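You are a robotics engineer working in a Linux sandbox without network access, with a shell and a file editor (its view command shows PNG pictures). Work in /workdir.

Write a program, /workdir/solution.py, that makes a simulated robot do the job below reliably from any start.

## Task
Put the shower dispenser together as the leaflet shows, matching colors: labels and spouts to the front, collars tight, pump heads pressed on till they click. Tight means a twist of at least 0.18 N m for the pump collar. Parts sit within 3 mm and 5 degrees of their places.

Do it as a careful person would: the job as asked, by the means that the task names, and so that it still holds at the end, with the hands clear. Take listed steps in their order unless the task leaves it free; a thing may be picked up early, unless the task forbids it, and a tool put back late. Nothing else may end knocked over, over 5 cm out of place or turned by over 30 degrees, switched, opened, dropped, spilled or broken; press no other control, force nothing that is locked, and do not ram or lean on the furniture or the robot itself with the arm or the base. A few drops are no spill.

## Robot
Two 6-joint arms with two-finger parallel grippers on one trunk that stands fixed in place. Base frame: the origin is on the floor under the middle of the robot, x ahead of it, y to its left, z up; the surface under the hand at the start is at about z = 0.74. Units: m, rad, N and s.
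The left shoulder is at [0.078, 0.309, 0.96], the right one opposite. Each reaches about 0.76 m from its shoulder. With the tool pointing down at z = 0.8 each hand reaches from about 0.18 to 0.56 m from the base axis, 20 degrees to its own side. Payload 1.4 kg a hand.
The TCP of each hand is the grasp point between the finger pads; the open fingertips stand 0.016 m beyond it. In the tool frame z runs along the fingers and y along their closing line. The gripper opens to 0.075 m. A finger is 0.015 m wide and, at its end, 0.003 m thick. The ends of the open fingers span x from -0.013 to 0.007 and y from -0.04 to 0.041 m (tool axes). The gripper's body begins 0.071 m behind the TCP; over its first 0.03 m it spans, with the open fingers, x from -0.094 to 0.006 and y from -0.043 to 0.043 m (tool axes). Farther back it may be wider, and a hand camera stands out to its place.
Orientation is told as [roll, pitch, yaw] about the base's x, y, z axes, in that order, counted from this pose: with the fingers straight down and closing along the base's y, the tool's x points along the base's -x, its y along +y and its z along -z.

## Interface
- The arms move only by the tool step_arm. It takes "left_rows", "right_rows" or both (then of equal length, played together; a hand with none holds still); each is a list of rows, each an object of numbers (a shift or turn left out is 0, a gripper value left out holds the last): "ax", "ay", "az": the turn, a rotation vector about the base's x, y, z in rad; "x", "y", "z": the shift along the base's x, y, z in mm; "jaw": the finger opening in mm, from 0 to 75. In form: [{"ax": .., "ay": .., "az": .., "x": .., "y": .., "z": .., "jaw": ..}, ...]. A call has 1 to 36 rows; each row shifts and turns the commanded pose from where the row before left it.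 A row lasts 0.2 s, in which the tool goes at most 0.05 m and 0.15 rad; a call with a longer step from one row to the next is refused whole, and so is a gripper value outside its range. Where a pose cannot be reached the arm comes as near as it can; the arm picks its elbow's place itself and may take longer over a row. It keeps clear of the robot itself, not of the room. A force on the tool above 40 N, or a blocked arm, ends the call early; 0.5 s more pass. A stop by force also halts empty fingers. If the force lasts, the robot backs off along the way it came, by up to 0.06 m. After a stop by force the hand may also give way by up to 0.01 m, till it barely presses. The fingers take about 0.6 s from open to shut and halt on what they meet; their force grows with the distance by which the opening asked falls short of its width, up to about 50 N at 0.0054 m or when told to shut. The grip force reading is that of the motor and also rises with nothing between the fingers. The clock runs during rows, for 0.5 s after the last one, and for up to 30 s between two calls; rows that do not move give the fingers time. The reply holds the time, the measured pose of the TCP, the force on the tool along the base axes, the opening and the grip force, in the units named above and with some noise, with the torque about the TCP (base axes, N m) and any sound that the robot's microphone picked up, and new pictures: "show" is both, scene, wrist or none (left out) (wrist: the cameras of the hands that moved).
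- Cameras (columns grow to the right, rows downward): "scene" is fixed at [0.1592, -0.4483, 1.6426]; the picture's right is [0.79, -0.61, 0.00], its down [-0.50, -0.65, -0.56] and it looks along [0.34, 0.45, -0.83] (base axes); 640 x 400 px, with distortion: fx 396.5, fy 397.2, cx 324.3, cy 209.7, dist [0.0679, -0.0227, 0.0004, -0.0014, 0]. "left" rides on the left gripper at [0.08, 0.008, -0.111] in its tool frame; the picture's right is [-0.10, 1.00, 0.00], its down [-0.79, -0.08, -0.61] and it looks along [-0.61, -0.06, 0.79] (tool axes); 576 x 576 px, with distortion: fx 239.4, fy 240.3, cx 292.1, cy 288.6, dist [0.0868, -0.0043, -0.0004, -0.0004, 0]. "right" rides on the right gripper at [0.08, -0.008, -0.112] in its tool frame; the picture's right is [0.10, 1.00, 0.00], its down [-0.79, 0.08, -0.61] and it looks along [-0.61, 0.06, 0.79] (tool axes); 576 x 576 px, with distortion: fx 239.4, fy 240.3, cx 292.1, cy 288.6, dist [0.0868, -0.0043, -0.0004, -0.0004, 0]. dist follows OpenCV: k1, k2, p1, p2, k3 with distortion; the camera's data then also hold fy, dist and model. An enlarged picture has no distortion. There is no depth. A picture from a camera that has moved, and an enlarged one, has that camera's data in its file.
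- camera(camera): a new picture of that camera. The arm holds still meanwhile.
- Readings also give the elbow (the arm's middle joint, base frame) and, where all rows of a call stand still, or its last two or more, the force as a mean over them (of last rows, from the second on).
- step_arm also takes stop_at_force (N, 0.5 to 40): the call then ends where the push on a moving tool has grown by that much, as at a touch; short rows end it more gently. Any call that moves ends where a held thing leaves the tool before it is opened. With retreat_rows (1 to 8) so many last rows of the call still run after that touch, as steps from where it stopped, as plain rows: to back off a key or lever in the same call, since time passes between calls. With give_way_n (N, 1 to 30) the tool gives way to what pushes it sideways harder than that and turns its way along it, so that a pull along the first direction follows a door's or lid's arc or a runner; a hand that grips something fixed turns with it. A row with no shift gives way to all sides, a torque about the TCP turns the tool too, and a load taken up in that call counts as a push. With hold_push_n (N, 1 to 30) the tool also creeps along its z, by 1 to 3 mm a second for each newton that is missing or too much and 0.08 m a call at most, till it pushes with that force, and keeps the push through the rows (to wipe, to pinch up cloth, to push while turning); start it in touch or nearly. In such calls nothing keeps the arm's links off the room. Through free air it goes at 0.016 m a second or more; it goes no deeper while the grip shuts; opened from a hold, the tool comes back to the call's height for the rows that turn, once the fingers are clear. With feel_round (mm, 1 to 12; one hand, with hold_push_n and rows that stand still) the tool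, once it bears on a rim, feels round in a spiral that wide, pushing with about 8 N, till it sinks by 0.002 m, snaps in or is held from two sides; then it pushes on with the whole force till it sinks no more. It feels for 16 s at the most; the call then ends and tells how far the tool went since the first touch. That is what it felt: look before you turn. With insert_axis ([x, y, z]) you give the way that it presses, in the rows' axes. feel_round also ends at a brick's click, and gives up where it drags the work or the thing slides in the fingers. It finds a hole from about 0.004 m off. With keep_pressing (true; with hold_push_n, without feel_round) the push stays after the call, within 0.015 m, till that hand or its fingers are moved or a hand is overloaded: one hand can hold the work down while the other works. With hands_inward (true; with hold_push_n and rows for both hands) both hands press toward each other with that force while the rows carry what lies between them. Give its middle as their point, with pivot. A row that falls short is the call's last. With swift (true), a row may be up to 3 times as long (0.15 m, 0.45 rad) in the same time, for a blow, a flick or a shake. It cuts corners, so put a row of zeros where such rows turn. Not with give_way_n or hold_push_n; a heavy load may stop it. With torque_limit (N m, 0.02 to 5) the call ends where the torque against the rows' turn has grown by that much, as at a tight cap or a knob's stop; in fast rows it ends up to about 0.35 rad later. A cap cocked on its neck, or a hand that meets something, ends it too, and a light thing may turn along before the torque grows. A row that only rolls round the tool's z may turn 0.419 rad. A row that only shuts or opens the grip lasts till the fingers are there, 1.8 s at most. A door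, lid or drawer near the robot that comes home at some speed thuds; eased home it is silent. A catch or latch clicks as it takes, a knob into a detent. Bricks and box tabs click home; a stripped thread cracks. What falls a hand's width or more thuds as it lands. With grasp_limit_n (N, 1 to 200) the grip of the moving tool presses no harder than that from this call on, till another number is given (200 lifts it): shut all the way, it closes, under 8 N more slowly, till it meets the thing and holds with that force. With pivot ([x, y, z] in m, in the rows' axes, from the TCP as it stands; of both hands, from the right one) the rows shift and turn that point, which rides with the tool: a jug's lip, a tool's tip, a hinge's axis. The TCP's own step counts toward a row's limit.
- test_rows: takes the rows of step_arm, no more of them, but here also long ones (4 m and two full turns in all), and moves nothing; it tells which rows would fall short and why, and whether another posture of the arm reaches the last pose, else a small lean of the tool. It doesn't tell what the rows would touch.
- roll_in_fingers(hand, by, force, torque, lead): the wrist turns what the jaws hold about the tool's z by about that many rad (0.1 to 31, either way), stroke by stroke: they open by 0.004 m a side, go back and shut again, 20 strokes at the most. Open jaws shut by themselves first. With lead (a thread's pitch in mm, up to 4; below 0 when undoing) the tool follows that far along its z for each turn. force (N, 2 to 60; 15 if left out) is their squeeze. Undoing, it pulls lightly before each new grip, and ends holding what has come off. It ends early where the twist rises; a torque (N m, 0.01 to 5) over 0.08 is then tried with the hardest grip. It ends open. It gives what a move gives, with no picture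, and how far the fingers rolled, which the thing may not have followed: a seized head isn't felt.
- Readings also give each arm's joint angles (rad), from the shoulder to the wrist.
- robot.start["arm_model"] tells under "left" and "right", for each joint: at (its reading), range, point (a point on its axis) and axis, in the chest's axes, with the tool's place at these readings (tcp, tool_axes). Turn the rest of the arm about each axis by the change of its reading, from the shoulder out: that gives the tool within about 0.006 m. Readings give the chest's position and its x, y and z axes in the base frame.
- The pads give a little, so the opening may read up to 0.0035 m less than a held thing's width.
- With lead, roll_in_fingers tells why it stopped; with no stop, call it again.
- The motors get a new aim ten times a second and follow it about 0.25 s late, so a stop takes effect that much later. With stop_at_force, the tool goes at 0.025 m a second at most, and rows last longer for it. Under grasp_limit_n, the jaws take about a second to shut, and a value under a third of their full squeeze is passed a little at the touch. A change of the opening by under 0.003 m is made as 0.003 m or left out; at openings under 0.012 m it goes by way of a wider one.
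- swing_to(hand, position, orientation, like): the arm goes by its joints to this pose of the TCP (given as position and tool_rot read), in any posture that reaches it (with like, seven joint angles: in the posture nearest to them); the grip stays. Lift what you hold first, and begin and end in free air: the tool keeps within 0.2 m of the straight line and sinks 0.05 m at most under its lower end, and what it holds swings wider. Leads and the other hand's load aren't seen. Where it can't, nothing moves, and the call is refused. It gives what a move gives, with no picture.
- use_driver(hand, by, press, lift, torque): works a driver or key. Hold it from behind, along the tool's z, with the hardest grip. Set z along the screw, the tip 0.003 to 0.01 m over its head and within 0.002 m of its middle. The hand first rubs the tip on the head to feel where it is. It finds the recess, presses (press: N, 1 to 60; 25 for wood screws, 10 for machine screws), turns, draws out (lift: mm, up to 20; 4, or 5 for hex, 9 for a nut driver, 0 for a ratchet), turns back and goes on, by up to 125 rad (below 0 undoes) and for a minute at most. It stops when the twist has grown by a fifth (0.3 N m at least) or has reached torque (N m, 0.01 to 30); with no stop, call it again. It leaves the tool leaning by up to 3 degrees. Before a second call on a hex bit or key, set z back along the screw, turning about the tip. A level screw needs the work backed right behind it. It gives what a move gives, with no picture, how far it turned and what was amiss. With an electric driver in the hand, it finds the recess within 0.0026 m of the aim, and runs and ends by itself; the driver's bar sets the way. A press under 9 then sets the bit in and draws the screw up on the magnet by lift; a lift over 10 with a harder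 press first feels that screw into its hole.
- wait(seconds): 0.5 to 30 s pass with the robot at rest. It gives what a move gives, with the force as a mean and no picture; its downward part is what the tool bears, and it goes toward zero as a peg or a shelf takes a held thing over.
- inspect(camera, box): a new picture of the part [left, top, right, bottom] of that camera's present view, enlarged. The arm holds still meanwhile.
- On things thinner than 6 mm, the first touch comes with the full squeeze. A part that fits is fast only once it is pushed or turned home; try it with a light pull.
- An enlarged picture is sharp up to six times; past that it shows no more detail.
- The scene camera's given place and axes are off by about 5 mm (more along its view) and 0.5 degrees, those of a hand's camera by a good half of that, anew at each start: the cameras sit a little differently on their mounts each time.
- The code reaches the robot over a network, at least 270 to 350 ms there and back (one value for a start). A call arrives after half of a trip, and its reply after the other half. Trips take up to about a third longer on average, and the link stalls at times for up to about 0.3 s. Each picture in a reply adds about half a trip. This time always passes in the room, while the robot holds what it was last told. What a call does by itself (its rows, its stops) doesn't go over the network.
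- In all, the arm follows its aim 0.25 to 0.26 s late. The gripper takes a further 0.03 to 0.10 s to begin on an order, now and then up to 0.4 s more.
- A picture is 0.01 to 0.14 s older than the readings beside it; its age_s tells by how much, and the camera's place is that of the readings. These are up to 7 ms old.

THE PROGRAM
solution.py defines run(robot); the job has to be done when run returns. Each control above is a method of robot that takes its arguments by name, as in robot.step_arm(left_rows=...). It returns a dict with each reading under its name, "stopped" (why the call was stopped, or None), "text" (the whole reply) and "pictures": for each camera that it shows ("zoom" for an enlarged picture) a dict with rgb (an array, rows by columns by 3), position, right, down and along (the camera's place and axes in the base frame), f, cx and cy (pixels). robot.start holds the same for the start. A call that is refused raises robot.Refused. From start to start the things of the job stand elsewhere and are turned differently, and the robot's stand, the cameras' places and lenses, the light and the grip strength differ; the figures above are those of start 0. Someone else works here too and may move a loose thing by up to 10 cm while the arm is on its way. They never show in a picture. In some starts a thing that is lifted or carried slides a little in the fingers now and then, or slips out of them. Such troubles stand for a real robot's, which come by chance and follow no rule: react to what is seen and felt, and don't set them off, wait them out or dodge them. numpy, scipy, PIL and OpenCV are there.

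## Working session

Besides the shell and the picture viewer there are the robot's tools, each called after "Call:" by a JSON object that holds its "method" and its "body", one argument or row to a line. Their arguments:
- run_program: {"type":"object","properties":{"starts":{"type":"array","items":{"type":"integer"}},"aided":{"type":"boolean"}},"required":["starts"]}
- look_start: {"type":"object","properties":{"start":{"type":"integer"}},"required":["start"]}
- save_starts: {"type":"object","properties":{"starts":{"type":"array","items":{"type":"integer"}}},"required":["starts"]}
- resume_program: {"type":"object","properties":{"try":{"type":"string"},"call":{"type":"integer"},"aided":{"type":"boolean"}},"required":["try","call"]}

Start 0 reads:
time_s: 0.0
left_position: [0.2773, 0.4446, 0.9929]
left_tool_rot: [0.014, 0.014, 0.003]
left_contact_force: [-0.3, 0.3, 0.7]
left_torque: [0.01, 0.04, 0.0]
left_gripper_width: 0.075
left_grasp_force: 0.1
left_joint angles: [-0.496, 0.106, 0.0, 1.665, 1.375, 1.588, -0.492]
left_elbow: [0.102, 0.3229, 1.223]
right_position: [0.3335, -0.2124, 0.9948]
right_tool_rot: [0.016, -0.012, 0.002]
right_contact_force: [0.4, -0.2, 0.5]
right_torque: [-0.02, -0.02, 0.01]
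right_gripper_width: 0.075
right_grasp_force: 0.0
right_joint angles: [0.264, 0.204, 0.0, 1.538, 1.382, 1.559, 0.262]
right_elbow: [0.1308, -0.281, 1.218]
chest position: [-0.0002, -0.0, 0.9598]
chest axes: [[1.0, 0.0, 0.0], [0.0, 1.0, 0.0], [0.0, 0.0, 1.0]]
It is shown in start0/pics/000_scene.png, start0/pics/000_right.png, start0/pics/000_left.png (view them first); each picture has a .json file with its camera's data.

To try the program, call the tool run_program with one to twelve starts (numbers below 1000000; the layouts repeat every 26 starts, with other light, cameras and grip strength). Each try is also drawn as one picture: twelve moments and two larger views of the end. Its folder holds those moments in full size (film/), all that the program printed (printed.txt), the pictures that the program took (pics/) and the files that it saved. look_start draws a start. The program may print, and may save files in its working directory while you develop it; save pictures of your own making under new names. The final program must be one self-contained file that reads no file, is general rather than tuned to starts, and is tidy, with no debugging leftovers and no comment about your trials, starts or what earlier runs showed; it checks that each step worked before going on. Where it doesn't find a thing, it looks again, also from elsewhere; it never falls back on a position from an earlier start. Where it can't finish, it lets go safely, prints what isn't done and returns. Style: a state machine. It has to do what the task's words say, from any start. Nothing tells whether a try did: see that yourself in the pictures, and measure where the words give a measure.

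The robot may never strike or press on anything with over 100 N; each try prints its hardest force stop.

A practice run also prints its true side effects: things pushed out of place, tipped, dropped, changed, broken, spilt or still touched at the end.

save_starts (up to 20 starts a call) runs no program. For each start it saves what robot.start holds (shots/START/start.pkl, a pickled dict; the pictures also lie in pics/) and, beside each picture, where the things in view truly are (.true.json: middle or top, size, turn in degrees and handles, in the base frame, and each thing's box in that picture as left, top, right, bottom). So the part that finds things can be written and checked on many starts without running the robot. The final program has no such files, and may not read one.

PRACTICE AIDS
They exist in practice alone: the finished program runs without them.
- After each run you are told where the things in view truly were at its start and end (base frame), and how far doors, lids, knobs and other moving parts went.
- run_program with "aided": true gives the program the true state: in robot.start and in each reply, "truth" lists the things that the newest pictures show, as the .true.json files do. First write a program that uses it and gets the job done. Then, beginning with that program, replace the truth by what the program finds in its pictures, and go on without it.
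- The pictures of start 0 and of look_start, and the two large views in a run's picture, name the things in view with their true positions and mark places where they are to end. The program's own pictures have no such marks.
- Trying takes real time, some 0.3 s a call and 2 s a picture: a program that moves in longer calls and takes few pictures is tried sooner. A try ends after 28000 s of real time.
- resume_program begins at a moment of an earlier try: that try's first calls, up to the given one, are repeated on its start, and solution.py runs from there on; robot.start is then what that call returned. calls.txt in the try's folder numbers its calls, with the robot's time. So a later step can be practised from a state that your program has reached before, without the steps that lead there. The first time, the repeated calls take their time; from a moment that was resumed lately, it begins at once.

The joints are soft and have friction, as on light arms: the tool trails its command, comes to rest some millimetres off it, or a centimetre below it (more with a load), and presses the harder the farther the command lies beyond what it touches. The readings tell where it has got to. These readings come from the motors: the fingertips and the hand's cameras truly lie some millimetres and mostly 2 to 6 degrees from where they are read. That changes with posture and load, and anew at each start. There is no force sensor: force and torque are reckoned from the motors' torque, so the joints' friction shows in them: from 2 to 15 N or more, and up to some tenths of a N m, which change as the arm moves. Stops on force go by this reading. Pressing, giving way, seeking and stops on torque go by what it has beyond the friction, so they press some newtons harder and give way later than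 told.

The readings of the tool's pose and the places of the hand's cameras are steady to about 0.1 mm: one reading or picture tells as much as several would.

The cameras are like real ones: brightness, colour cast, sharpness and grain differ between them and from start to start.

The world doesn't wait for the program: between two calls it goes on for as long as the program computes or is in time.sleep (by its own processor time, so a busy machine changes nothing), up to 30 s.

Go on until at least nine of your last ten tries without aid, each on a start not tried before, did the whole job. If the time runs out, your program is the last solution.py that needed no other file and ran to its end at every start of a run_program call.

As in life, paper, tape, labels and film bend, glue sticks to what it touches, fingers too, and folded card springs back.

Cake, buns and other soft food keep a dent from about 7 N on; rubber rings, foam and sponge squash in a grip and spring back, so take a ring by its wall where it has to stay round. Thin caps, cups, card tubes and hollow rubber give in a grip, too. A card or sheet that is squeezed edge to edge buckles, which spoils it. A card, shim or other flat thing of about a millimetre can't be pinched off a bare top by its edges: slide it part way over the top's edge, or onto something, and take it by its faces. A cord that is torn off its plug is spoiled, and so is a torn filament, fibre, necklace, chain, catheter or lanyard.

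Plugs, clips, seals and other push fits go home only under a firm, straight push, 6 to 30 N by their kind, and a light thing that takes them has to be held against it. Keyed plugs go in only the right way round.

```bash
cd /workdir; ls -laR . | head -50; cat start0/pics/*.json; nproc; python3 -V; pip list 2>/dev/null
```

```text
.:
total 16
drwxr-xr-x  4 agent agent 4096 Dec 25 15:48 .
drwxr-xr-x 22 root  root  4096 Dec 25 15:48 ..
drwxr-xr-x  2 agent agent 4096 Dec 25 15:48 pics
drwxr-xr-x  3 agent agent 4096 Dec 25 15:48 start0

./pics:
total 8
drwxr-xr-x 2 agent agent 4096 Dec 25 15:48 .
drwxr-xr-x 4 agent agent 4096 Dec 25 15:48 ..

./start0:
total 12
drwxr-xr-x 3 agent agent 4096 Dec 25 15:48 .
drwxr-xr-x 4 agent agent 4096 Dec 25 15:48 ..
drwxr-xr-x 2 agent agent 4096 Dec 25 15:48 pics

./start0/pics:
total 1392
drwxr-xr-x 2 agent agent   4096 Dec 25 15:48 .
drwxr-xr-x 3 agent agent   4096 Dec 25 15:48 ..
-rw-r--r-- 1 agent agent    279 Jan  1  1970 000_left.json
-rw-r--r-- 1 agent agent 492267 Jan  1  1970 000_left.png
-rw-r--r-- 1 agent agent    279 Jan  1  1970 000_right.json
-rw-r--r-- 1 agent agent 494472 Jan  1  1970 000_right.png
-rw-r--r-- 1 agent agent    276 Jan  1  1970 000_scene.json
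-rw-r--r-- 1 agent agent 410603 Jan  1  1970 000_scene.png
{"position": [0.1996, 0.4501, 1.1053], "right": [0.0932, 0.9956, 0.0103], "down": [0.7958, -0.0807, 0.6002], "along": [0.5984, -0.0477, -0.7998], "f": 239.4, "cx": 292.1, "cy": 288.6, "fy": 240.3, "dist": [0.0868, -0.0043, -0.0004, -0.0004, 0], "model": "radial", "age_s": 0.051}{"position": [0.2526, -0.2221, 1.1055], "right": [-0.0995, 0.9949, 0.0135], "down": [0.7794, 0.0695, 0.6226], "along": [0.6186, 0.0724, -0.7823], "f": 239.4, "cx": 292.1, "cy": 288.6, "fy": 240.3, "dist": [0.0868, -0.0043, -0.0004, -0.0004, 0], "model": "radial", "age_s": 0.034}{"position": [0.1592, -0.4483, 1.6426], "right": [0.7926, -0.6097, 0.0], "down": [-0.5035, -0.6546, -0.564], "along": [0.3439, 0.447, -0.8258], "f": 396.5, "cx": 324.3, "cy": 209.7, "fy": 397.2, "dist": [0.0679, -0.0227, 0.0004, -0.0014, 0], "model": "radial", "age_s": 0.042}2
Python 3.13.15
```

View /workdir/start0/pics/000_scene.png

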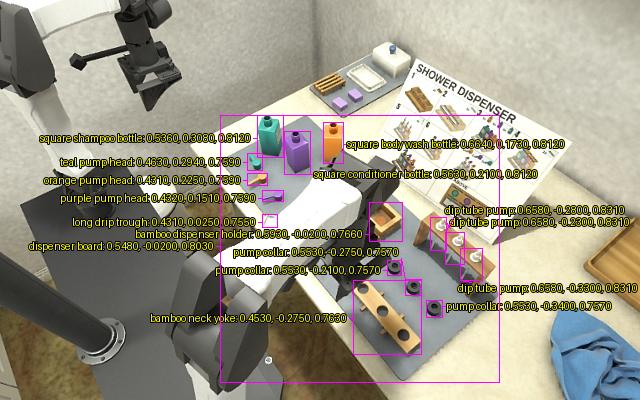

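View /workdir/start0/pics/000_right.png

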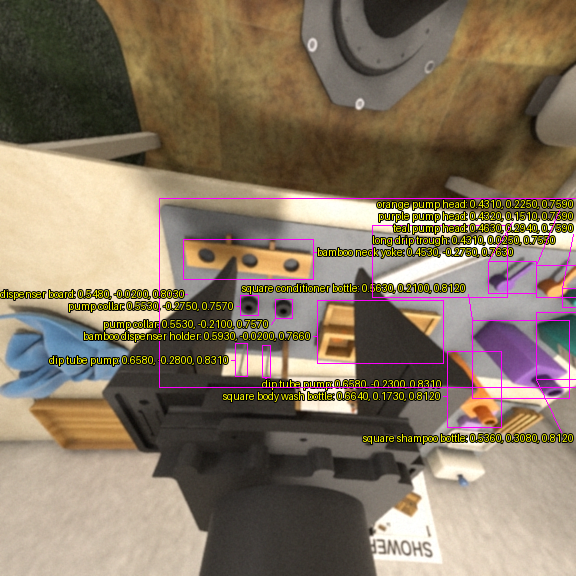

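View /workdir/start0/pics/000_left.png

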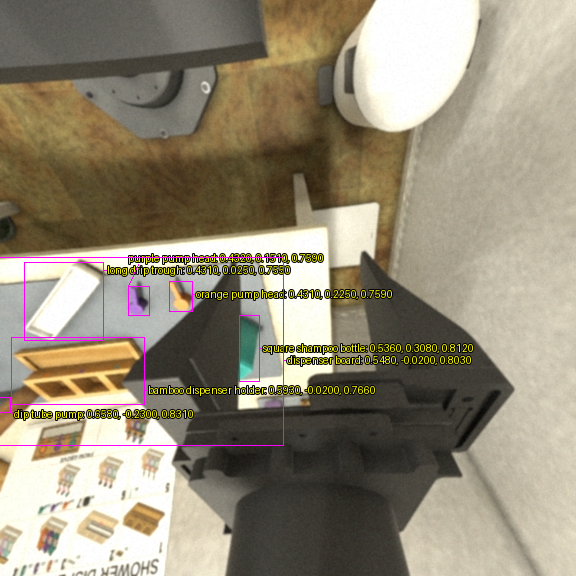

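Call:
{"method": "save_starts", "body": {
  "starts": [0,1,2,3,4,5,6,7,8,9,10,11,12]
}}

```text
shots/0: start.pkl, pics/000_scene.true.json, pics/000_right.true.json, pics/000_left.true.json
shots/1: start.pkl, pics/000_scene.true.json, pics/000_right.true.json, pics/000_left.true.json
shots/2: start.pkl, pics/000_scene.true.json, pics/000_right.true.json, pics/000_left.true.json
shots/3: start.pkl, pics/000_scene.true.json, pics/000_right.true.json, pics/000_left.true.json
shots/4: start.pkl, pics/000_scene.true.json, pics/000_right.true.json, pics/000_left.true.json
shots/5: start.pkl, pics/000_scene.true.json, pics/000_right.true.json, pics/000_left.true.json
shots/6: start.pkl, pics/000_scene.true.json, pics/000_right.true.json, pics/000_left.true.json
shots/7: start.pkl, pics/000_scene.true.json, pics/000_right.true.json, pics/000_left.true.json
shots/8: start.pkl, pics/000_scene.true.json, pics/000_right.true.json, pics/000_left.true.json
shots/9: start.pkl, pics/000_scene.true.json, pics/000_right.true.json, pics/000_left.true.json
shots/10: start.pkl, pics/000_scene.true.json, pics/000_right.true.json, pics/000_left.true.json
shots/11: start.pkl, pics/000_scene.true.json, pics/000_right.true.json, pics/000_left.true.json
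shots/12: start.pkl, pics/000_scene.true.json, pics/000_right.true.json, pics/000_left.true.json
```

```bash
cd /workdir; cat > solution.py <<'EOF'
import numpy as np
from PIL import Image
def run(robot):
    print(robot.start.keys())
    print(robot.start['text'])
    print(robot.start['arm_model'])
    print([m for m in dir(robot) if not m.startswith('_')])
    for i,b in enumerate([[380,50,580,250],[395,55,495,155],[470,85,570,185],[380,120,480,220],[420,150,520,250],[230,105,350,225],[340,190,500,370]]):
        r=robot.inspect(camera='scene',box=b)
        print(r['text'])
        z=r['pictures']['zoom']
        print({k:v for k,v in z.items() if k!='rgb'}, z['rgb'].shape)
EOF
```

```text
(no output)
```

Call:
{"method": "run_program", "body": {
  "starts": [0],
  "aided": true
}}

```text
start 0: the program ran to its end; ended at 4 s after 7 calls; force stops 0; side effects: none; picture: runs/002_start0/film.png
truly, at the start (base frame, m): square shampoo bottle middle [0.536, 0.308, 0.812], turned 41.0 degrees; dip tube pump middle [0.658, -0.23, 0.831], turned -90.0 degrees; square conditioner bottle middle [0.563, 0.21, 0.812], turned 172.0 degrees; dip tube pump middle [0.658, -0.28, 0.831], turned -90.0 degrees; square body wash bottle middle [0.664, 0.173, 0.812], turned 139.0 degrees; dip tube pump middle [0.658, -0.33, 0.831], turned -90.0 degrees; bamboo neck yoke middle [0.453, -0.275, 0.763], turned -90.0 degrees; long drip trough middle [0.431, 0.025, 0.755], turned 127.0 degrees; pump collar middle [0.553, -0.21, 0.757], turned -90.0 degrees; teal pump head middle [0.463, 0.294, 0.759], turned 178.0 degrees; pump collar middle [0.553, -0.275, 0.757], turned -90.0 degrees; purple pump head middle [0.432, 0.151, 0.759], turned -110.0 degrees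; pump collar middle [0.553, -0.34, 0.757], turned -90.0 degrees; orange pump head middle [0.431, 0.225, 0.759], turned -90.0 degrees; dispenser board middle [0.548, -0.02, 0.803], turned -90.0 degrees; bamboo dispenser holder middle [0.593, -0.02, 0.766], turned -90.0 degrees
truly, at the end (base frame, m): square shampoo bottle middle [0.536, 0.308, 0.812], turned 41.0 degrees; dip tube pump middle [0.658, -0.23, 0.831], turned -90.0 degrees; square conditioner bottle middle [0.563, 0.21, 0.812], turned 172.0 degrees; dip tube pump middle [0.658, -0.28, 0.831], turned -90.0 degrees; square body wash bottle middle [0.664, 0.173, 0.812], turned 139.0 degrees; dip tube pump middle [0.658, -0.33, 0.831], turned -90.0 degrees; bamboo neck yoke middle [0.453, -0.275, 0.763], turned -90.0 degrees; long drip trough middle [0.431, 0.025, 0.755], turned 127.0 degrees; pump collar middle [0.553, -0.21, 0.757], turned -90.0 degrees; teal pump head middle [0.463, 0.294, 0.759], turned 178.0 degrees; pump collar middle [0.553, -0.275, 0.757], turned -90.0 degrees; purple pump head middle [0.432, 0.151, 0.759], turned -110.0 degrees; pump collar middle [0.553, -0.34, 0.757], turned -90.0 degrees; orange pump head middle [0.431, 0.225, 0.759], turned -90.0 degrees; dispenser board middle [0.548, -0.02, 0.803], turned -90.0 degrees; bamboo dispenser holder middle [0.593, -0.02, 0.766], turned -90.0 degrees
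4], [0.3758, -0.2146, 0.1665]], 'axis': [[0.0, 0.0, 1.0], [-0.2597, 0.9657, 0.0], [0.0, 0.0, 0.0], [-0.2597, 0.9657, 0.0], [-0.2597, 0.9657, 0.0], [-0.9656, -0.2597, -0.0161], [0.0123, 0.016, -0.9998]], 'slides': [False, False, False, False, False, False, False], 'tcp': [0.3334, -0.2126, 0.0349], 'tool_axes': [[-0.9999, -0.0009, -0.0124], [-0.0011, 0.9999, 0.016], [0.0123, 0.016, -0.9998]]}}
['Refused', 'start']
2.00 times; it has an f, cx and cy of its own
{'position': array([ 0.1592, -0.4483,  1.6426]), 'right': array([ 0.7926, -0.6097,  0.    ]), 'down': array([-0.5035, -0.6546, -0.564 ]), 'along': array([ 0.3439,  0.447 , -0.8258]), 'f': 794.9, 'cx': 13.7, 'cy': 316.1, 'age_s': 0.039} (397, 640, 3)
4.02 times; it has an f, cx and cy of its own
{'position': array([ 0.1592, -0.4483,  1.6426]), 'right': array([ 0.7926, -0.6097,  0.    ]), 'down': array([-0.5035, -0.6546, -0.564 ]), 'along': array([ 0.3439,  0.447 , -0.8258]), 'f': 1592.4, 'cx': -159.8, 'cy': 613.7, 'age_s': 0.028} (397, 640, 3)
4.02 times; it has an f, cx and cy of its own
{'position': array([ 0.1592, -0.4483,  1.6426]), 'right': array([ 0.7926, -0.6097,  0.    ]), 'down': array([-0.5035, -0.6546, -0.564 ]), 'along': array([ 0.3439,  0.447 , -0.8258]), 'f': 1593.7, 'cx': -453.6, 'cy': 493.9, 'age_s': 0.028} (397, 640, 3)
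3.99 times; it has an f, cx and cy of its own
{'position': array([ 0.1592, -0.4483,  1.6426]), 'right': array([ 0.7926, -0.6097,  0.    ]), 'down': array([-0.5035, -0.6546, -0.564 ]), 'along': array([ 0.3439,  0.447 , -0.8258]), 'f': 1581.7, 'cx': -98.8, 'cy': 355.8, 'age_s': 0.044} (397, 640, 3)
3.99 times; it has an f, cx and cy of its own
{'position': array([ 0.1592, -0.4483,  1.6426]), 'right': array([ 0.7926, -0.6097,  0.    ]), 'down': array([-0.5035, -0.6546, -0.564 ]), 'along': array([ 0.3439,  0.447 , -0.8258]), 'f': 1583.0, 'cx': -256.0, 'cy': 236.9, 'age_s': 0.034} (397, 640, 3)
3.33 times; it has an f, cx and cy of its own
{'position': array([ 0.1592, -0.4483,  1.6426]), 'right': array([ 0.7926, -0.6097,  0.    ]), 'down': array([-0.5035, -0.6546, -0.564 ]), 'along': array([ 0.3439,  0.447 , -0.8258]), 'f': 1318.6, 'cx': 433.2, 'cy': 346.0, 'age_s': 0.05} (397, 640, 3)
2.23 times; it has an f, cx and cy of its own
{'position': array([ 0.1592, -0.4483,  1.6426]), 'right': array([ 0.7926, -0.6097,  0.    ]), 'down': array([-0.5035, -0.6546, -0.564 ]), 'along': array([ 0.3439,  0.447 , -0.8258]), 'f': 883.8, 'cx': 108.8, 'cy': 43.7, 'age_s': 0.033} (397, 640, 3)
```

View /workdir/runs/002_start0/pics/001_zoom.png

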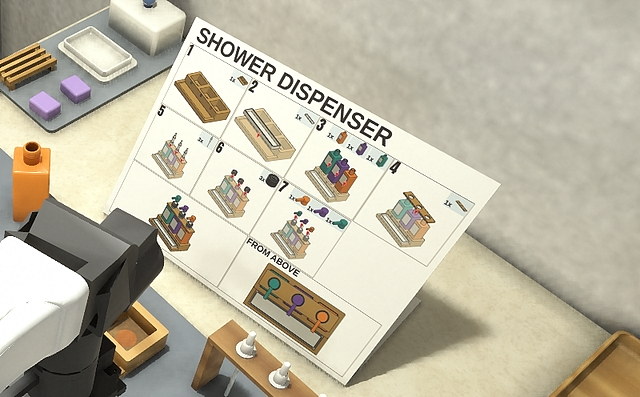

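```bash
cd /workdir; mkdir -p v; cat > mont.py <<'EOF'
import sys
from PIL import Image
def mont(files,out,cols=2,scale=1.0,crop=None):
    ims=[Image.open(f).convert('RGB') for f in files]
    if crop: ims=[i.crop(crop) for i in ims]
    ims=[i.resize((int(i.width*scale),int(i.height*scale)),Image.LANCZOS) for i in ims]
    w=max(i.width for i in ims);h=max(i.height for i in ims)
    rows=(len(ims)+cols-1)//cols
    M=Image.new('RGB',(w*cols,h*rows))
    for k,i in enumerate(ims): M.paste(i,((k%cols)*w,(k//cols)*h))
    M.save(out)
if __name__=='__main__':
    out=sys.argv[1];cols=int(sys.argv[2]);scale=float(sys.argv[3])
    fs=sys.argv[4:];crop=None
    if fs[0].startswith('crop='):
        crop=tuple(int(x) for x in fs[0][5:].split(','));fs=fs[1:]
    mont(fs,out,cols,scale,crop)
EOF
python3 mont.py v/a.png 2 1.3 runs/002_start0/pics/00[2-5]_zoom.png;python3 mont.py v/b.png 2 1.3 runs/002_start0/pics/00[6-7]_zoom.png
```

```text
(no output)
```

View /workdir/v/a.png

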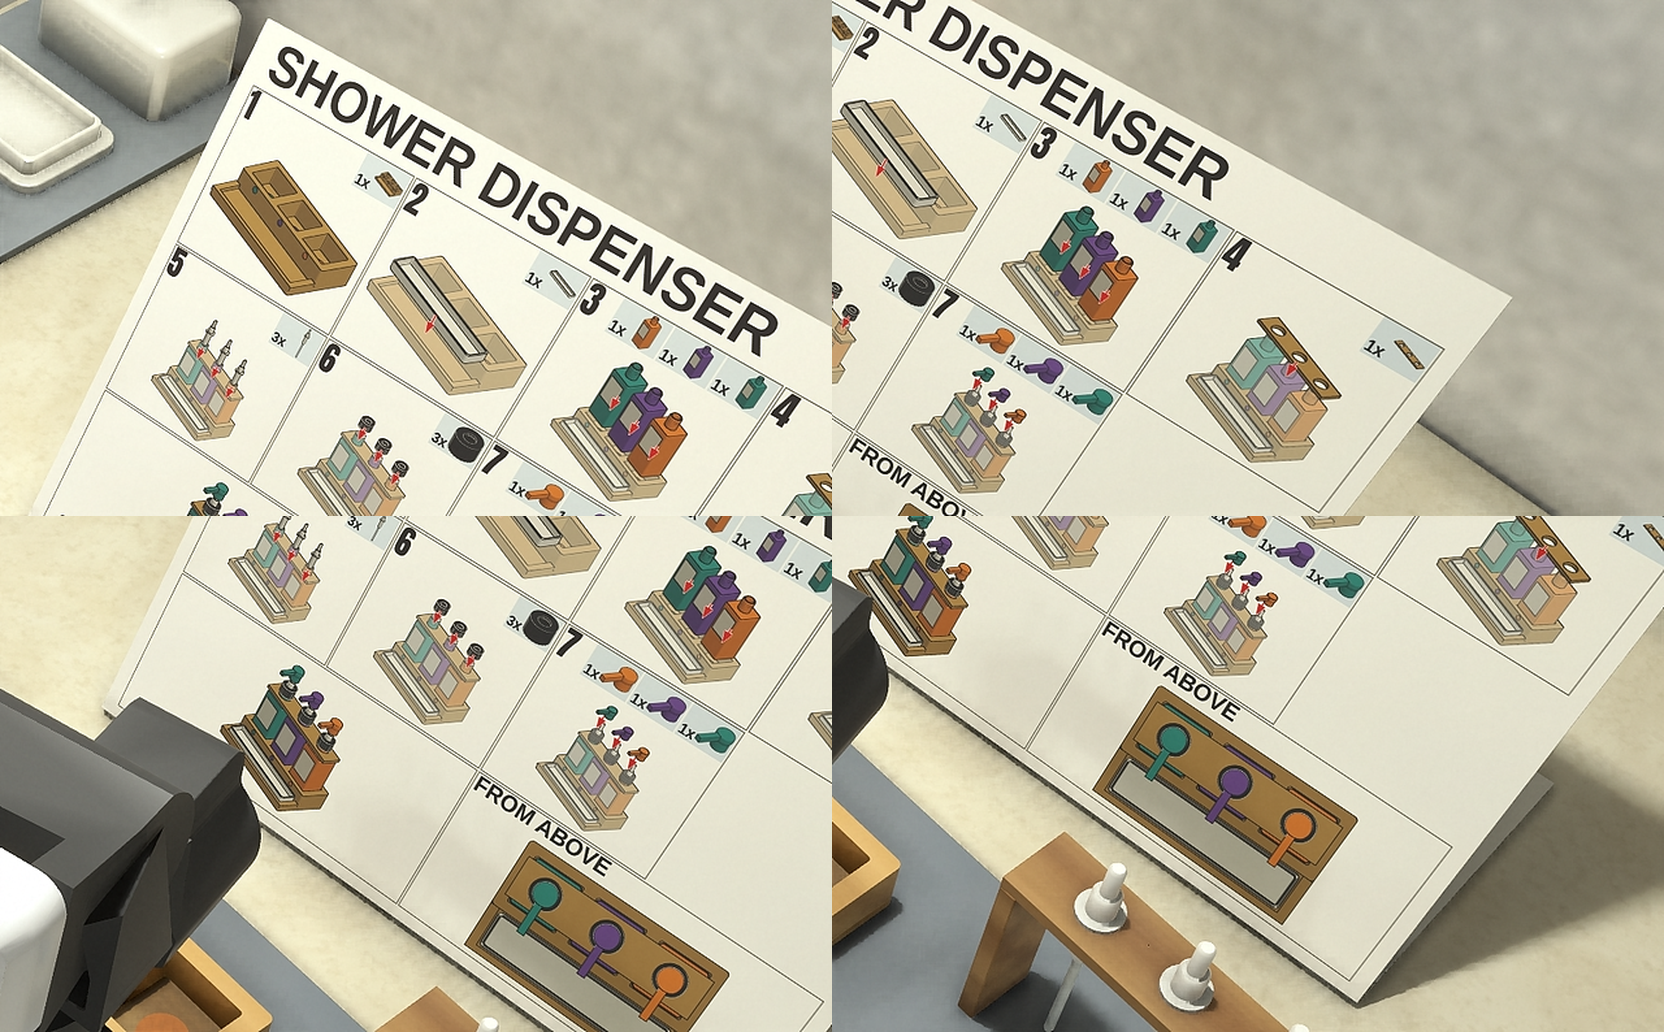

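View /workdir/v/b.png

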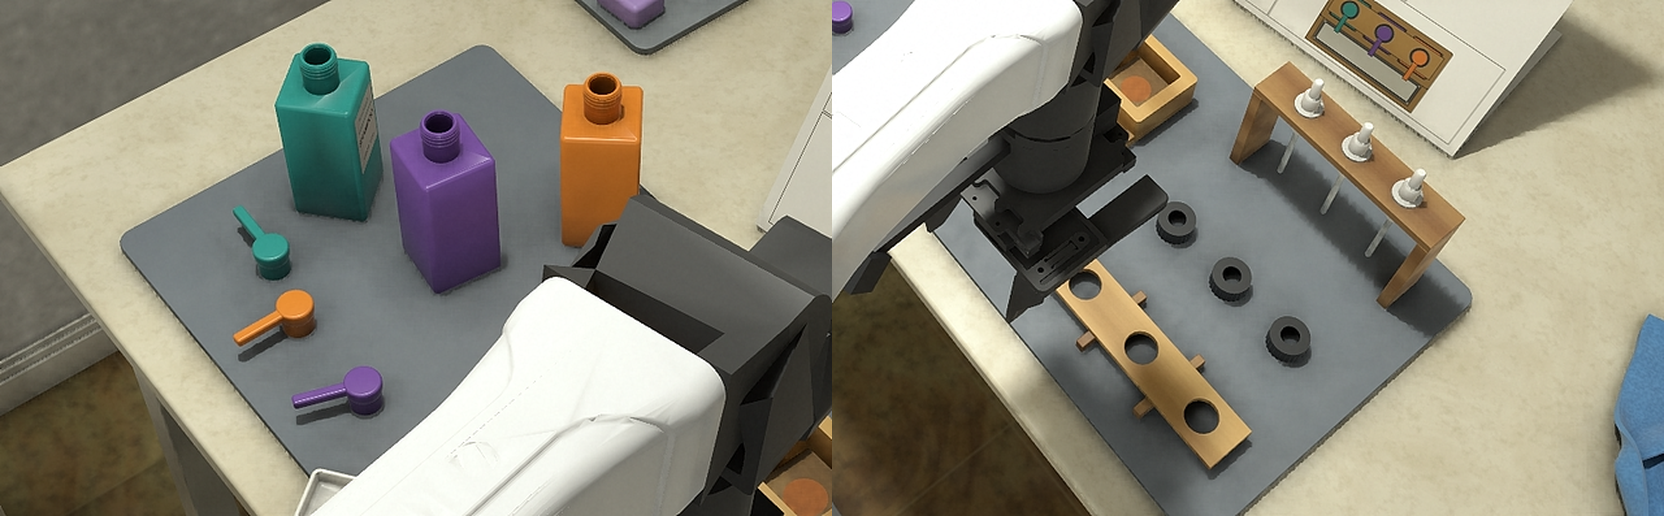

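```bash
cd /workdir; ls shots/1 shots/1/pics; python3 mont.py v/a.png 3 1.0 shots/{1,2,3,4,5,6,7,8,9,10,11,12}/pics/000_scene.png
python3 - <<'EOF'
import json,pickle
for s in range(13):
    th={}
    for c in ['scene','left','right']:
        for t in json.load(open(f'shots/{s}/pics/000_{c}.true.json'))['things']:
            th[(t['name'],tuple(t['centre']))]=t
    st=pickle.load(open(f'shots/{s}/start.pkl','rb'))
    print('start',s,st['left_position'],st['right_position'],st['pictures']['scene']['position'],st['chest position'])
    for k in sorted(th):
        t=th[k];print('   ',t['name'],t['centre'],t['yaw'],t['size'] if s<3 else '')
EOF
```

```text
shots/1:
pics
start.pkl

shots/1/pics:
000_left.json
000_left.png
000_left.true.json
000_right.json
000_right.png
000_right.true.json
000_scene.json
000_scene.png
000_scene.true.json
start 0 [0.2773, 0.4446, 0.9929] [0.3335, -0.2124, 0.9948] [ 0.1592 -0.4483  1.6426] [-0.0002, -0.0, 0.9598]
    bamboo dispenser holder [0.593, -0.02, 0.766] -90.0 [0.214, 0.125, 0.036]
    bamboo neck yoke [0.453, -0.275, 0.763] -90.0 [0.2, 0.044, 0.006]
    dip tube pump [0.658, -0.33, 0.831] -90.0 [0.023, 0.023, 0.144]
    dip tube pump [0.658, -0.28, 0.831] -90.0 [0.023, 0.023, 0.144]
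    dip tube pump [0.658, -0.23, 0.831] -90.0 [0.023, 0.023, 0.144]
    dispenser board [0.548, -0.02, 0.803] -90.0 [0.78, 0.32, 0.127]
    long drip trough [0.431, 0.025, 0.755] 127.0 [0.191, 0.041, 0.015]
    orange pump head [0.431, 0.225, 0.759] -90.0 [0.025, 0.058, 0.023]
    pump collar [0.553, -0.34, 0.757] -90.0 [0.031, 0.031, 0.018]
    pump collar [0.553, -0.275, 0.757] -90.0 [0.031, 0.031, 0.018]
    pump collar [0.553, -0.21, 0.757] -90.0 [0.031, 0.031, 0.018]
    purple pump head [0.432, 0.151, 0.759] -110.0 [0.025, 0.058, 0.023]
    square body wash bottle [0.664, 0.173, 0.812] 139.0 [0.052, 0.052, 0.129]
    square conditioner bottle [0.563, 0.21, 0.812] 172.0 [0.052, 0.052, 0.129]
    square shampoo bottle [0.536, 0.308, 0.812] 41.0 [0.052, 0.052, 0.129]
    teal pump head [0.463, 0.294, 0.759] 178.0 [0.025, 0.058, 0.023]
start 1 [0.2812, 0.4393, 1.0302] [0.3284, -0.2198, 0.9946] [ 0.1592 -0.4384  1.661 ] [-0.0001, -0.0001, 0.9599]
    bamboo dispenser holder [0.543, -0.02, 0.766] -90.0 [0.214, 0.125, 0.036]
    bamboo neck yoke [0.403, -0.275, 0.763] -90.0 [0.2, 0.044, 0.006]
    dip tube pump [0.608, -0.33, 0.831] -90.0 [0.023, 0.023, 0.144]
    dip tube pump [0.608, -0.28, 0.831] -90.0 [0.023, 0.023, 0.144]
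    dip tube pump [0.608, -0.23, 0.831] -90.0 [0.023, 0.023, 0.144]
    dispenser board [0.498, -0.02, 0.803] -90.0 [0.78, 0.32, 0.127]
    long drip trough [0.409, 0.008, 0.755] -73.0 [0.191, 0.041, 0.015]
    orange pump head [0.42, 0.215, 0.759] 77.0 [0.025, 0.058, 0.023]
    pump collar [0.503, -0.34, 0.757] -90.0 [0.031, 0.031, 0.018]
    pump collar [0.503, -0.275, 0.757] -90.0 [0.031, 0.031, 0.018]
    pump collar [0.522, -0.222, 0.757] 148.0 [0.031, 0.031, 0.018]
    purple pump head [0.382, 0.151, 0.759] -110.0 [0.025, 0.058, 0.023]
    square body wash bottle [0.762, 0.257, 0.766] 85.0 [0.052, 0.052, 0.129]
    square conditioner bottle [0.566, 0.26, 0.812] 179.0 [0.052, 0.052, 0.129]
    square shampoo bottle [0.462, 0.283, 0.812] -26.0 [0.052, 0.052, 0.129]
    teal pump head [0.382, 0.296, 0.759] -75.0 [0.025, 0.058, 0.023]
start 2 [0.3348, 0.2158, 0.9957] [0.2922, -0.4172, 0.9917] [ 0.0188 -0.3136  2.1795] [-0.0, -0.0001, 0.9599]
    bamboo dispenser holder [0.493, 0.13, 0.766] -90.0 [0.214, 0.125, 0.036]
    bamboo neck yoke [0.353, -0.125, 0.763] -90.0 [0.2, 0.044, 0.006]
    dip tube pump [0.558, -0.18, 0.831] -90.0 [0.023, 0.023, 0.144]
    dip tube pump [0.558, -0.13, 0.831] -90.0 [0.023, 0.023, 0.144]
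    dip tube pump [0.558, -0.08, 0.831] -90.0 [0.023, 0.023, 0.144]
    dispenser board [0.448, 0.13, 0.803] -90.0 [0.78, 0.32, 0.127]
    long drip trough [0.333, 0.13, 0.755] -90.0 [0.191, 0.041, 0.015]
    orange pump head [0.331, 0.375, 0.759] -90.0 [0.025, 0.058, 0.023]
    pump collar [0.435, -0.173, 0.757] -10.0 [0.031, 0.031, 0.018]
    pump collar [0.453, -0.125, 0.757] -90.0 [0.031, 0.031, 0.018]
    pump collar [0.453, -0.06, 0.757] -90.0 [0.031, 0.031, 0.018]
    purple pump head [0.332, 0.301, 0.759] -110.0 [0.025, 0.058, 0.023]
    square body wash bottle [0.513, 0.298, 0.812] 3.0 [0.052, 0.052, 0.129]
    square conditioner bottle [0.666, 0.451, 0.785] -89.0 [0.052, 0.052, 0.129]
    square shampoo bottle [0.425, 0.417, 0.812] -150.0 [0.052, 0.052, 0.129]
    teal pump head [0.332, 0.446, 0.759] -75.0 [0.025, 0.058, 0.023]
start 3 [0.2634, 0.4591, 0.9914] [0.2615, -0.4678, 0.9965] [ 0.429  -0.8149  1.4269] [-0.0001, 0.0001, 0.9599]
    bamboo neck yoke [0.403, -0.225, 0.763] -90.0 
    dip tube pump [0.608, -0.28, 0.831] -90.0 
    dip tube pump [0.608, -0.23, 0.831] -90.0 
    dip tube pump [0.608, -0.18, 0.831] -90.0 
    long drip trough [0.403, 0.047, 0.755] -109.0 
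    orange pump head [0.381, 0.275, 0.759] -90.0 
    pump collar [0.503, -0.29, 0.757] -90.0 
    pump collar [0.503, -0.225, 0.757] -90.0 
    pump collar [0.503, -0.16, 0.757] -90.0 
    purple pump head [0.372, 0.209, 0.759] -78.0 
    square body wash bottle [0.637, 0.223, 0.812] -122.0 
    square conditioner bottle [0.542, 0.177, 0.812] 3.0 
    square shampoo bottle [0.493, 0.344, 0.812] 26.0 
    teal pump head [0.391, 0.328, 0.759] 72.0 
start 4 [0.3218, 0.2232, 0.9941] [0.2762, -0.4446, 0.9926] [0.0497 0.288  2.1305] [0.0, -0.0001, 0.9599]
    bamboo dispenser holder [0.542, 0.08, 0.766] -90.0 
    bamboo neck yoke [0.403, -0.175, 0.763] -90.0 
    dip tube pump [0.608, -0.23, 0.831] -90.0 
    dip tube pump [0.608, -0.18, 0.831] -90.0 
    dip tube pump [0.608, -0.13, 0.831] -90.0 
    dispenser board [0.498, 0.08, 0.803] -90.0 
    long drip trough [0.42, 0.106, 0.755] 106.0 
    orange pump head [0.381, 0.325, 0.759] -90.0 
    pump collar [0.503, -0.24, 0.757] -90.0 
    pump collar [0.503, -0.175, 0.757] -90.0 
    pump collar [0.503, -0.11, 0.757] -90.0 
    purple pump head [0.389, 0.256, 0.759] 24.0 
    square body wash bottle [0.596, 0.253, 0.812] -86.0 
    square conditioner bottle [0.622, 0.363, 0.812] -117.0 
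    square shampoo bottle [0.495, 0.406, 0.812] -115.0 
    teal pump head [0.382, 0.396, 0.759] -75.0 
start 5 [0.2809, 0.4389, 0.9917] [0.2415, -0.4858, 0.9925] [ 0.2814 -0.7714  1.5339] [-0.0, 0.0001, 0.96]
    bamboo neck yoke [0.453, -0.275, 0.763] -90.0 
    dip tube pump [0.658, -0.33, 0.831] -90.0 
    dip tube pump [0.658, -0.28, 0.831] -90.0 
    dip tube pump [0.658, -0.23, 0.831] -90.0 
    long drip trough [0.433, -0.02, 0.755] -90.0 
    orange pump head [0.431, 0.225, 0.759] -90.0 
    pump collar [0.533, -0.352, 0.757] 28.0 
    pump collar [0.553, -0.275, 0.757] -90.0 
    pump collar [0.553, -0.21, 0.757] -90.0 
    purple pump head [0.476, 0.122, 0.759] 132.0 
    square body wash bottle [0.684, 0.169, 0.812] -91.0 
    square conditioner bottle [0.661, 0.29, 0.812] -68.0 
    square shampoo bottle [0.523, 0.212, 0.812] -52.0 
    teal pump head [0.432, 0.296, 0.759] -75.0 
start 6 [0.2927, 0.1577, 1.0314] [0.276, -0.4451, 0.9918] [ 0.31   -0.5467  1.7424] [-0.0002, -0.0001, 0.9601]
    bamboo dispenser holder [0.543, 0.08, 0.766] -90.0 
    bamboo neck yoke [0.403, -0.175, 0.763] -90.0 
    dip tube pump [0.608, -0.23, 0.831] -90.0 
    dip tube pump [0.608, -0.18, 0.831] -90.0 
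    dip tube pump [0.608, -0.13, 0.831] -90.0 
    dispenser board [0.498, 0.08, 0.803] -90.0 
    long drip trough [0.434, 0.139, 0.755] 96.0 
    orange pump head [0.381, 0.325, 0.759] -90.0 
    pump collar [0.503, -0.24, 0.757] -90.0 
    pump collar [0.503, -0.175, 0.757] -90.0 
    pump collar [0.503, -0.11, 0.757] -90.0 
    purple pump head [0.375, 0.223, 0.759] 0.0 
    square body wash bottle [0.606, 0.274, 0.812] -111.0 
    square conditioner bottle [0.77, 0.351, 0.766] -5.0 
    square shampoo bottle [0.508, 0.376, 0.812] -64.0 
    teal pump head [0.382, 0.396, 0.759] -75.0 
start 7 [0.2688, 0.0602, 0.9948] [0.3171, -0.2343, 0.9941] [0.2976 0.6414 1.5956] [0.0, -0.0002, 0.9601]
    bamboo dispenser holder [0.443, -0.02, 0.766] -90.0 
    bamboo neck yoke [0.303, -0.275, 0.763] -90.0 
    dip tube pump [0.508, -0.33, 0.831] -90.0 
    dip tube pump [0.508, -0.28, 0.831] -90.0 
    dip tube pump [0.508, -0.23, 0.831] -90.0 
    dispenser board [0.398, -0.02, 0.803] -90.0 
    long drip trough [0.258, 0.011, 0.755] 97.0 
    orange pump head [0.281, 0.225, 0.759] -90.0 
    pump collar [0.396, -0.217, 0.757] -135.0 
    pump collar [0.403, -0.34, 0.757] -90.0 
    pump collar [0.403, -0.275, 0.757] -90.0 
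    purple pump head [0.282, 0.151, 0.759] -110.0 
    square body wash bottle [0.538, 0.134, 0.812] -4.0 
    square conditioner bottle [0.542, 0.267, 0.812] 58.0 
    square shampoo bottle [0.38, 0.159, 0.812] -104.0 
    teal pump head [0.282, 0.296, 0.759] -75.0 
start 8 [0.2657, 0.0606, 1.0155] [0.2386, -0.4889, 0.9928] [0.2407 0.6366 1.6134] [-0.0001, -0.0, 0.9601]
    bamboo dispenser holder [0.493, -0.02, 0.766] -90.0 
    bamboo neck yoke [0.353, -0.275, 0.763] -90.0 
    dip tube pump [0.558, -0.33, 0.831] -90.0 
    dip tube pump [0.558, -0.28, 0.831] -90.0 
    dip tube pump [0.558, -0.23, 0.831] -90.0 
    dispenser board [0.448, -0.02, 0.803] -90.0 
    long drip trough [0.333, -0.02, 0.755] -90.0 
    orange pump head [0.331, 0.225, 0.759] -90.0 
    pump collar [0.453, -0.275, 0.757] -90.0 
    pump collar [0.462, -0.22, 0.757] -87.0 
    pump collar [0.466, -0.341, 0.757] -157.0 
    purple pump head [0.346, 0.166, 0.759] -88.0 
    square body wash bottle [0.571, 0.172, 0.812] -139.0 
    square conditioner bottle [0.657, 0.368, 0.779] 133.0 
    square shampoo bottle [0.412, 0.231, 0.812] -113.0 
    teal pump head [0.332, 0.296, 0.759] -75.0 
start 9 [0.2532, 0.1001, 1.0231] [0.289, -0.1653, 0.9944] [0.1429 0.7639 1.4259] [-0.0, 0.0001, 0.9599]
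    bamboo dispenser holder [0.442, 0.03, 0.766] -90.0 
    bamboo neck yoke [0.303, -0.225, 0.763] -90.0 
    dip tube pump [0.508, -0.28, 0.831] -90.0 
    dip tube pump [0.508, -0.23, 0.831] -90.0 
    dip tube pump [0.508, -0.18, 0.831] -90.0 
    dispenser board [0.398, 0.03, 0.803] -90.0 
    long drip trough [0.261, -0.011, 0.755] -90.0 
    orange pump head [0.264, 0.238, 0.759] -106.0 
    pump collar [0.403, -0.29, 0.757] -90.0 
    pump collar [0.403, -0.225, 0.757] -90.0 
    pump collar [0.403, -0.16, 0.757] -90.0 
    purple pump head [0.281, 0.148, 0.759] -20.0 
    square body wash bottle [0.404, 0.201, 0.812] -4.0 
    square conditioner bottle [0.585, 0.328, 0.804] 91.0 
    square shampoo bottle [0.392, 0.338, 0.812] 3.0 
    teal pump head [0.286, 0.329, 0.759] -158.0 
start 10 [0.2619, 0.0744, 0.9949] [0.325, -0.2244, 0.9945] [ 0.2825 -0.8609  1.153 ] [0.0002, -0.0, 0.9598]
    bamboo dispenser holder [0.493, -0.02, 0.766] -90.0 
    bamboo neck yoke [0.353, -0.275, 0.763] -90.0 
    dip tube pump [0.558, -0.33, 0.831] -90.0 
    dip tube pump [0.558, -0.28, 0.831] -90.0 
    dip tube pump [0.558, -0.23, 0.831] -90.0 
    dispenser board [0.448, -0.02, 0.803] -90.0 
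    long drip trough [0.368, -0.009, 0.755] -94.0 
    orange pump head [0.331, 0.225, 0.759] -90.0 
    pump collar [0.453, -0.34, 0.757] -90.0 
    pump collar [0.453, -0.275, 0.757] -90.0 
    pump collar [0.453, -0.21, 0.757] -90.0 
    purple pump head [0.332, 0.151, 0.759] -110.0 
    square body wash bottle [0.549, 0.138, 0.812] 59.0 
    square conditioner bottle [0.533, 0.304, 0.812] 44.0 
    square shampoo bottle [0.451, 0.162, 0.812] -85.0 
    teal pump head [0.372, 0.308, 0.759] 135.0 
start 11 [0.2853, 0.1784, 0.9932] [0.2904, -0.4117, 0.9921] [0.0228 0.2445 2.2375] [-0.0001, -0.0001, 0.9599]
    bamboo dispenser holder [0.443, 0.13, 0.766] -90.0 
    bamboo neck yoke [0.303, -0.125, 0.763] -90.0 
    dip tube pump [0.508, -0.18, 0.831] -90.0 
    dip tube pump [0.508, -0.13, 0.831] -90.0 
    dip tube pump [0.508, -0.08, 0.831] -90.0 
    dispenser board [0.398, 0.13, 0.803] -90.0 
    long drip trough [0.324, 0.154, 0.755] 99.0 
    orange pump head [0.281, 0.375, 0.759] -90.0 
    pump collar [0.4, -0.201, 0.757] 53.0 
    pump collar [0.403, -0.125, 0.757] -90.0 
    pump collar [0.403, -0.06, 0.757] -90.0 
    purple pump head [0.3, 0.319, 0.759] 125.0 
    square body wash bottle [0.527, 0.324, 0.812] 175.0 
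    square conditioner bottle [0.391, 0.335, 0.812] 109.0 
    square shampoo bottle [0.615, 0.468, 0.785] -174.0 
    teal pump head [0.282, 0.446, 0.759] -75.0 
start 12 [0.3037, 0.2517, 0.9939] [0.2893, -0.4167, 0.9909] [-0.0889  0.6366  2.0012] [-0.0001, -0.0001, 0.9598]
    bamboo dispenser holder [0.443, 0.13, 0.766] -90.0 
    bamboo neck yoke [0.303, -0.125, 0.763] -90.0 
    dip tube pump [0.508, -0.18, 0.831] -90.0 
    dip tube pump [0.508, -0.13, 0.831] -90.0 
    dip tube pump [0.508, -0.08, 0.831] -90.0 
    dispenser board [0.398, 0.13, 0.803] -90.0 
    long drip trough [0.283, 0.13, 0.755] -90.0 
    orange pump head [0.3, 0.337, 0.759] 138.0 
    pump collar [0.403, -0.19, 0.757] -90.0 
    pump collar [0.403, -0.125, 0.757] -90.0 
    pump collar [0.403, -0.06, 0.757] -90.0 
    purple pump head [0.316, 0.266, 0.759] 97.0 
    square body wash bottle [0.547, 0.313, 0.812] 13.0 
    square conditioner bottle [0.487, 0.457, 0.812] 99.0 
    square shampoo bottle [0.578, 0.448, 0.81] 140.0 
    teal pump head [0.303, 0.403, 0.759] -76.0 
```

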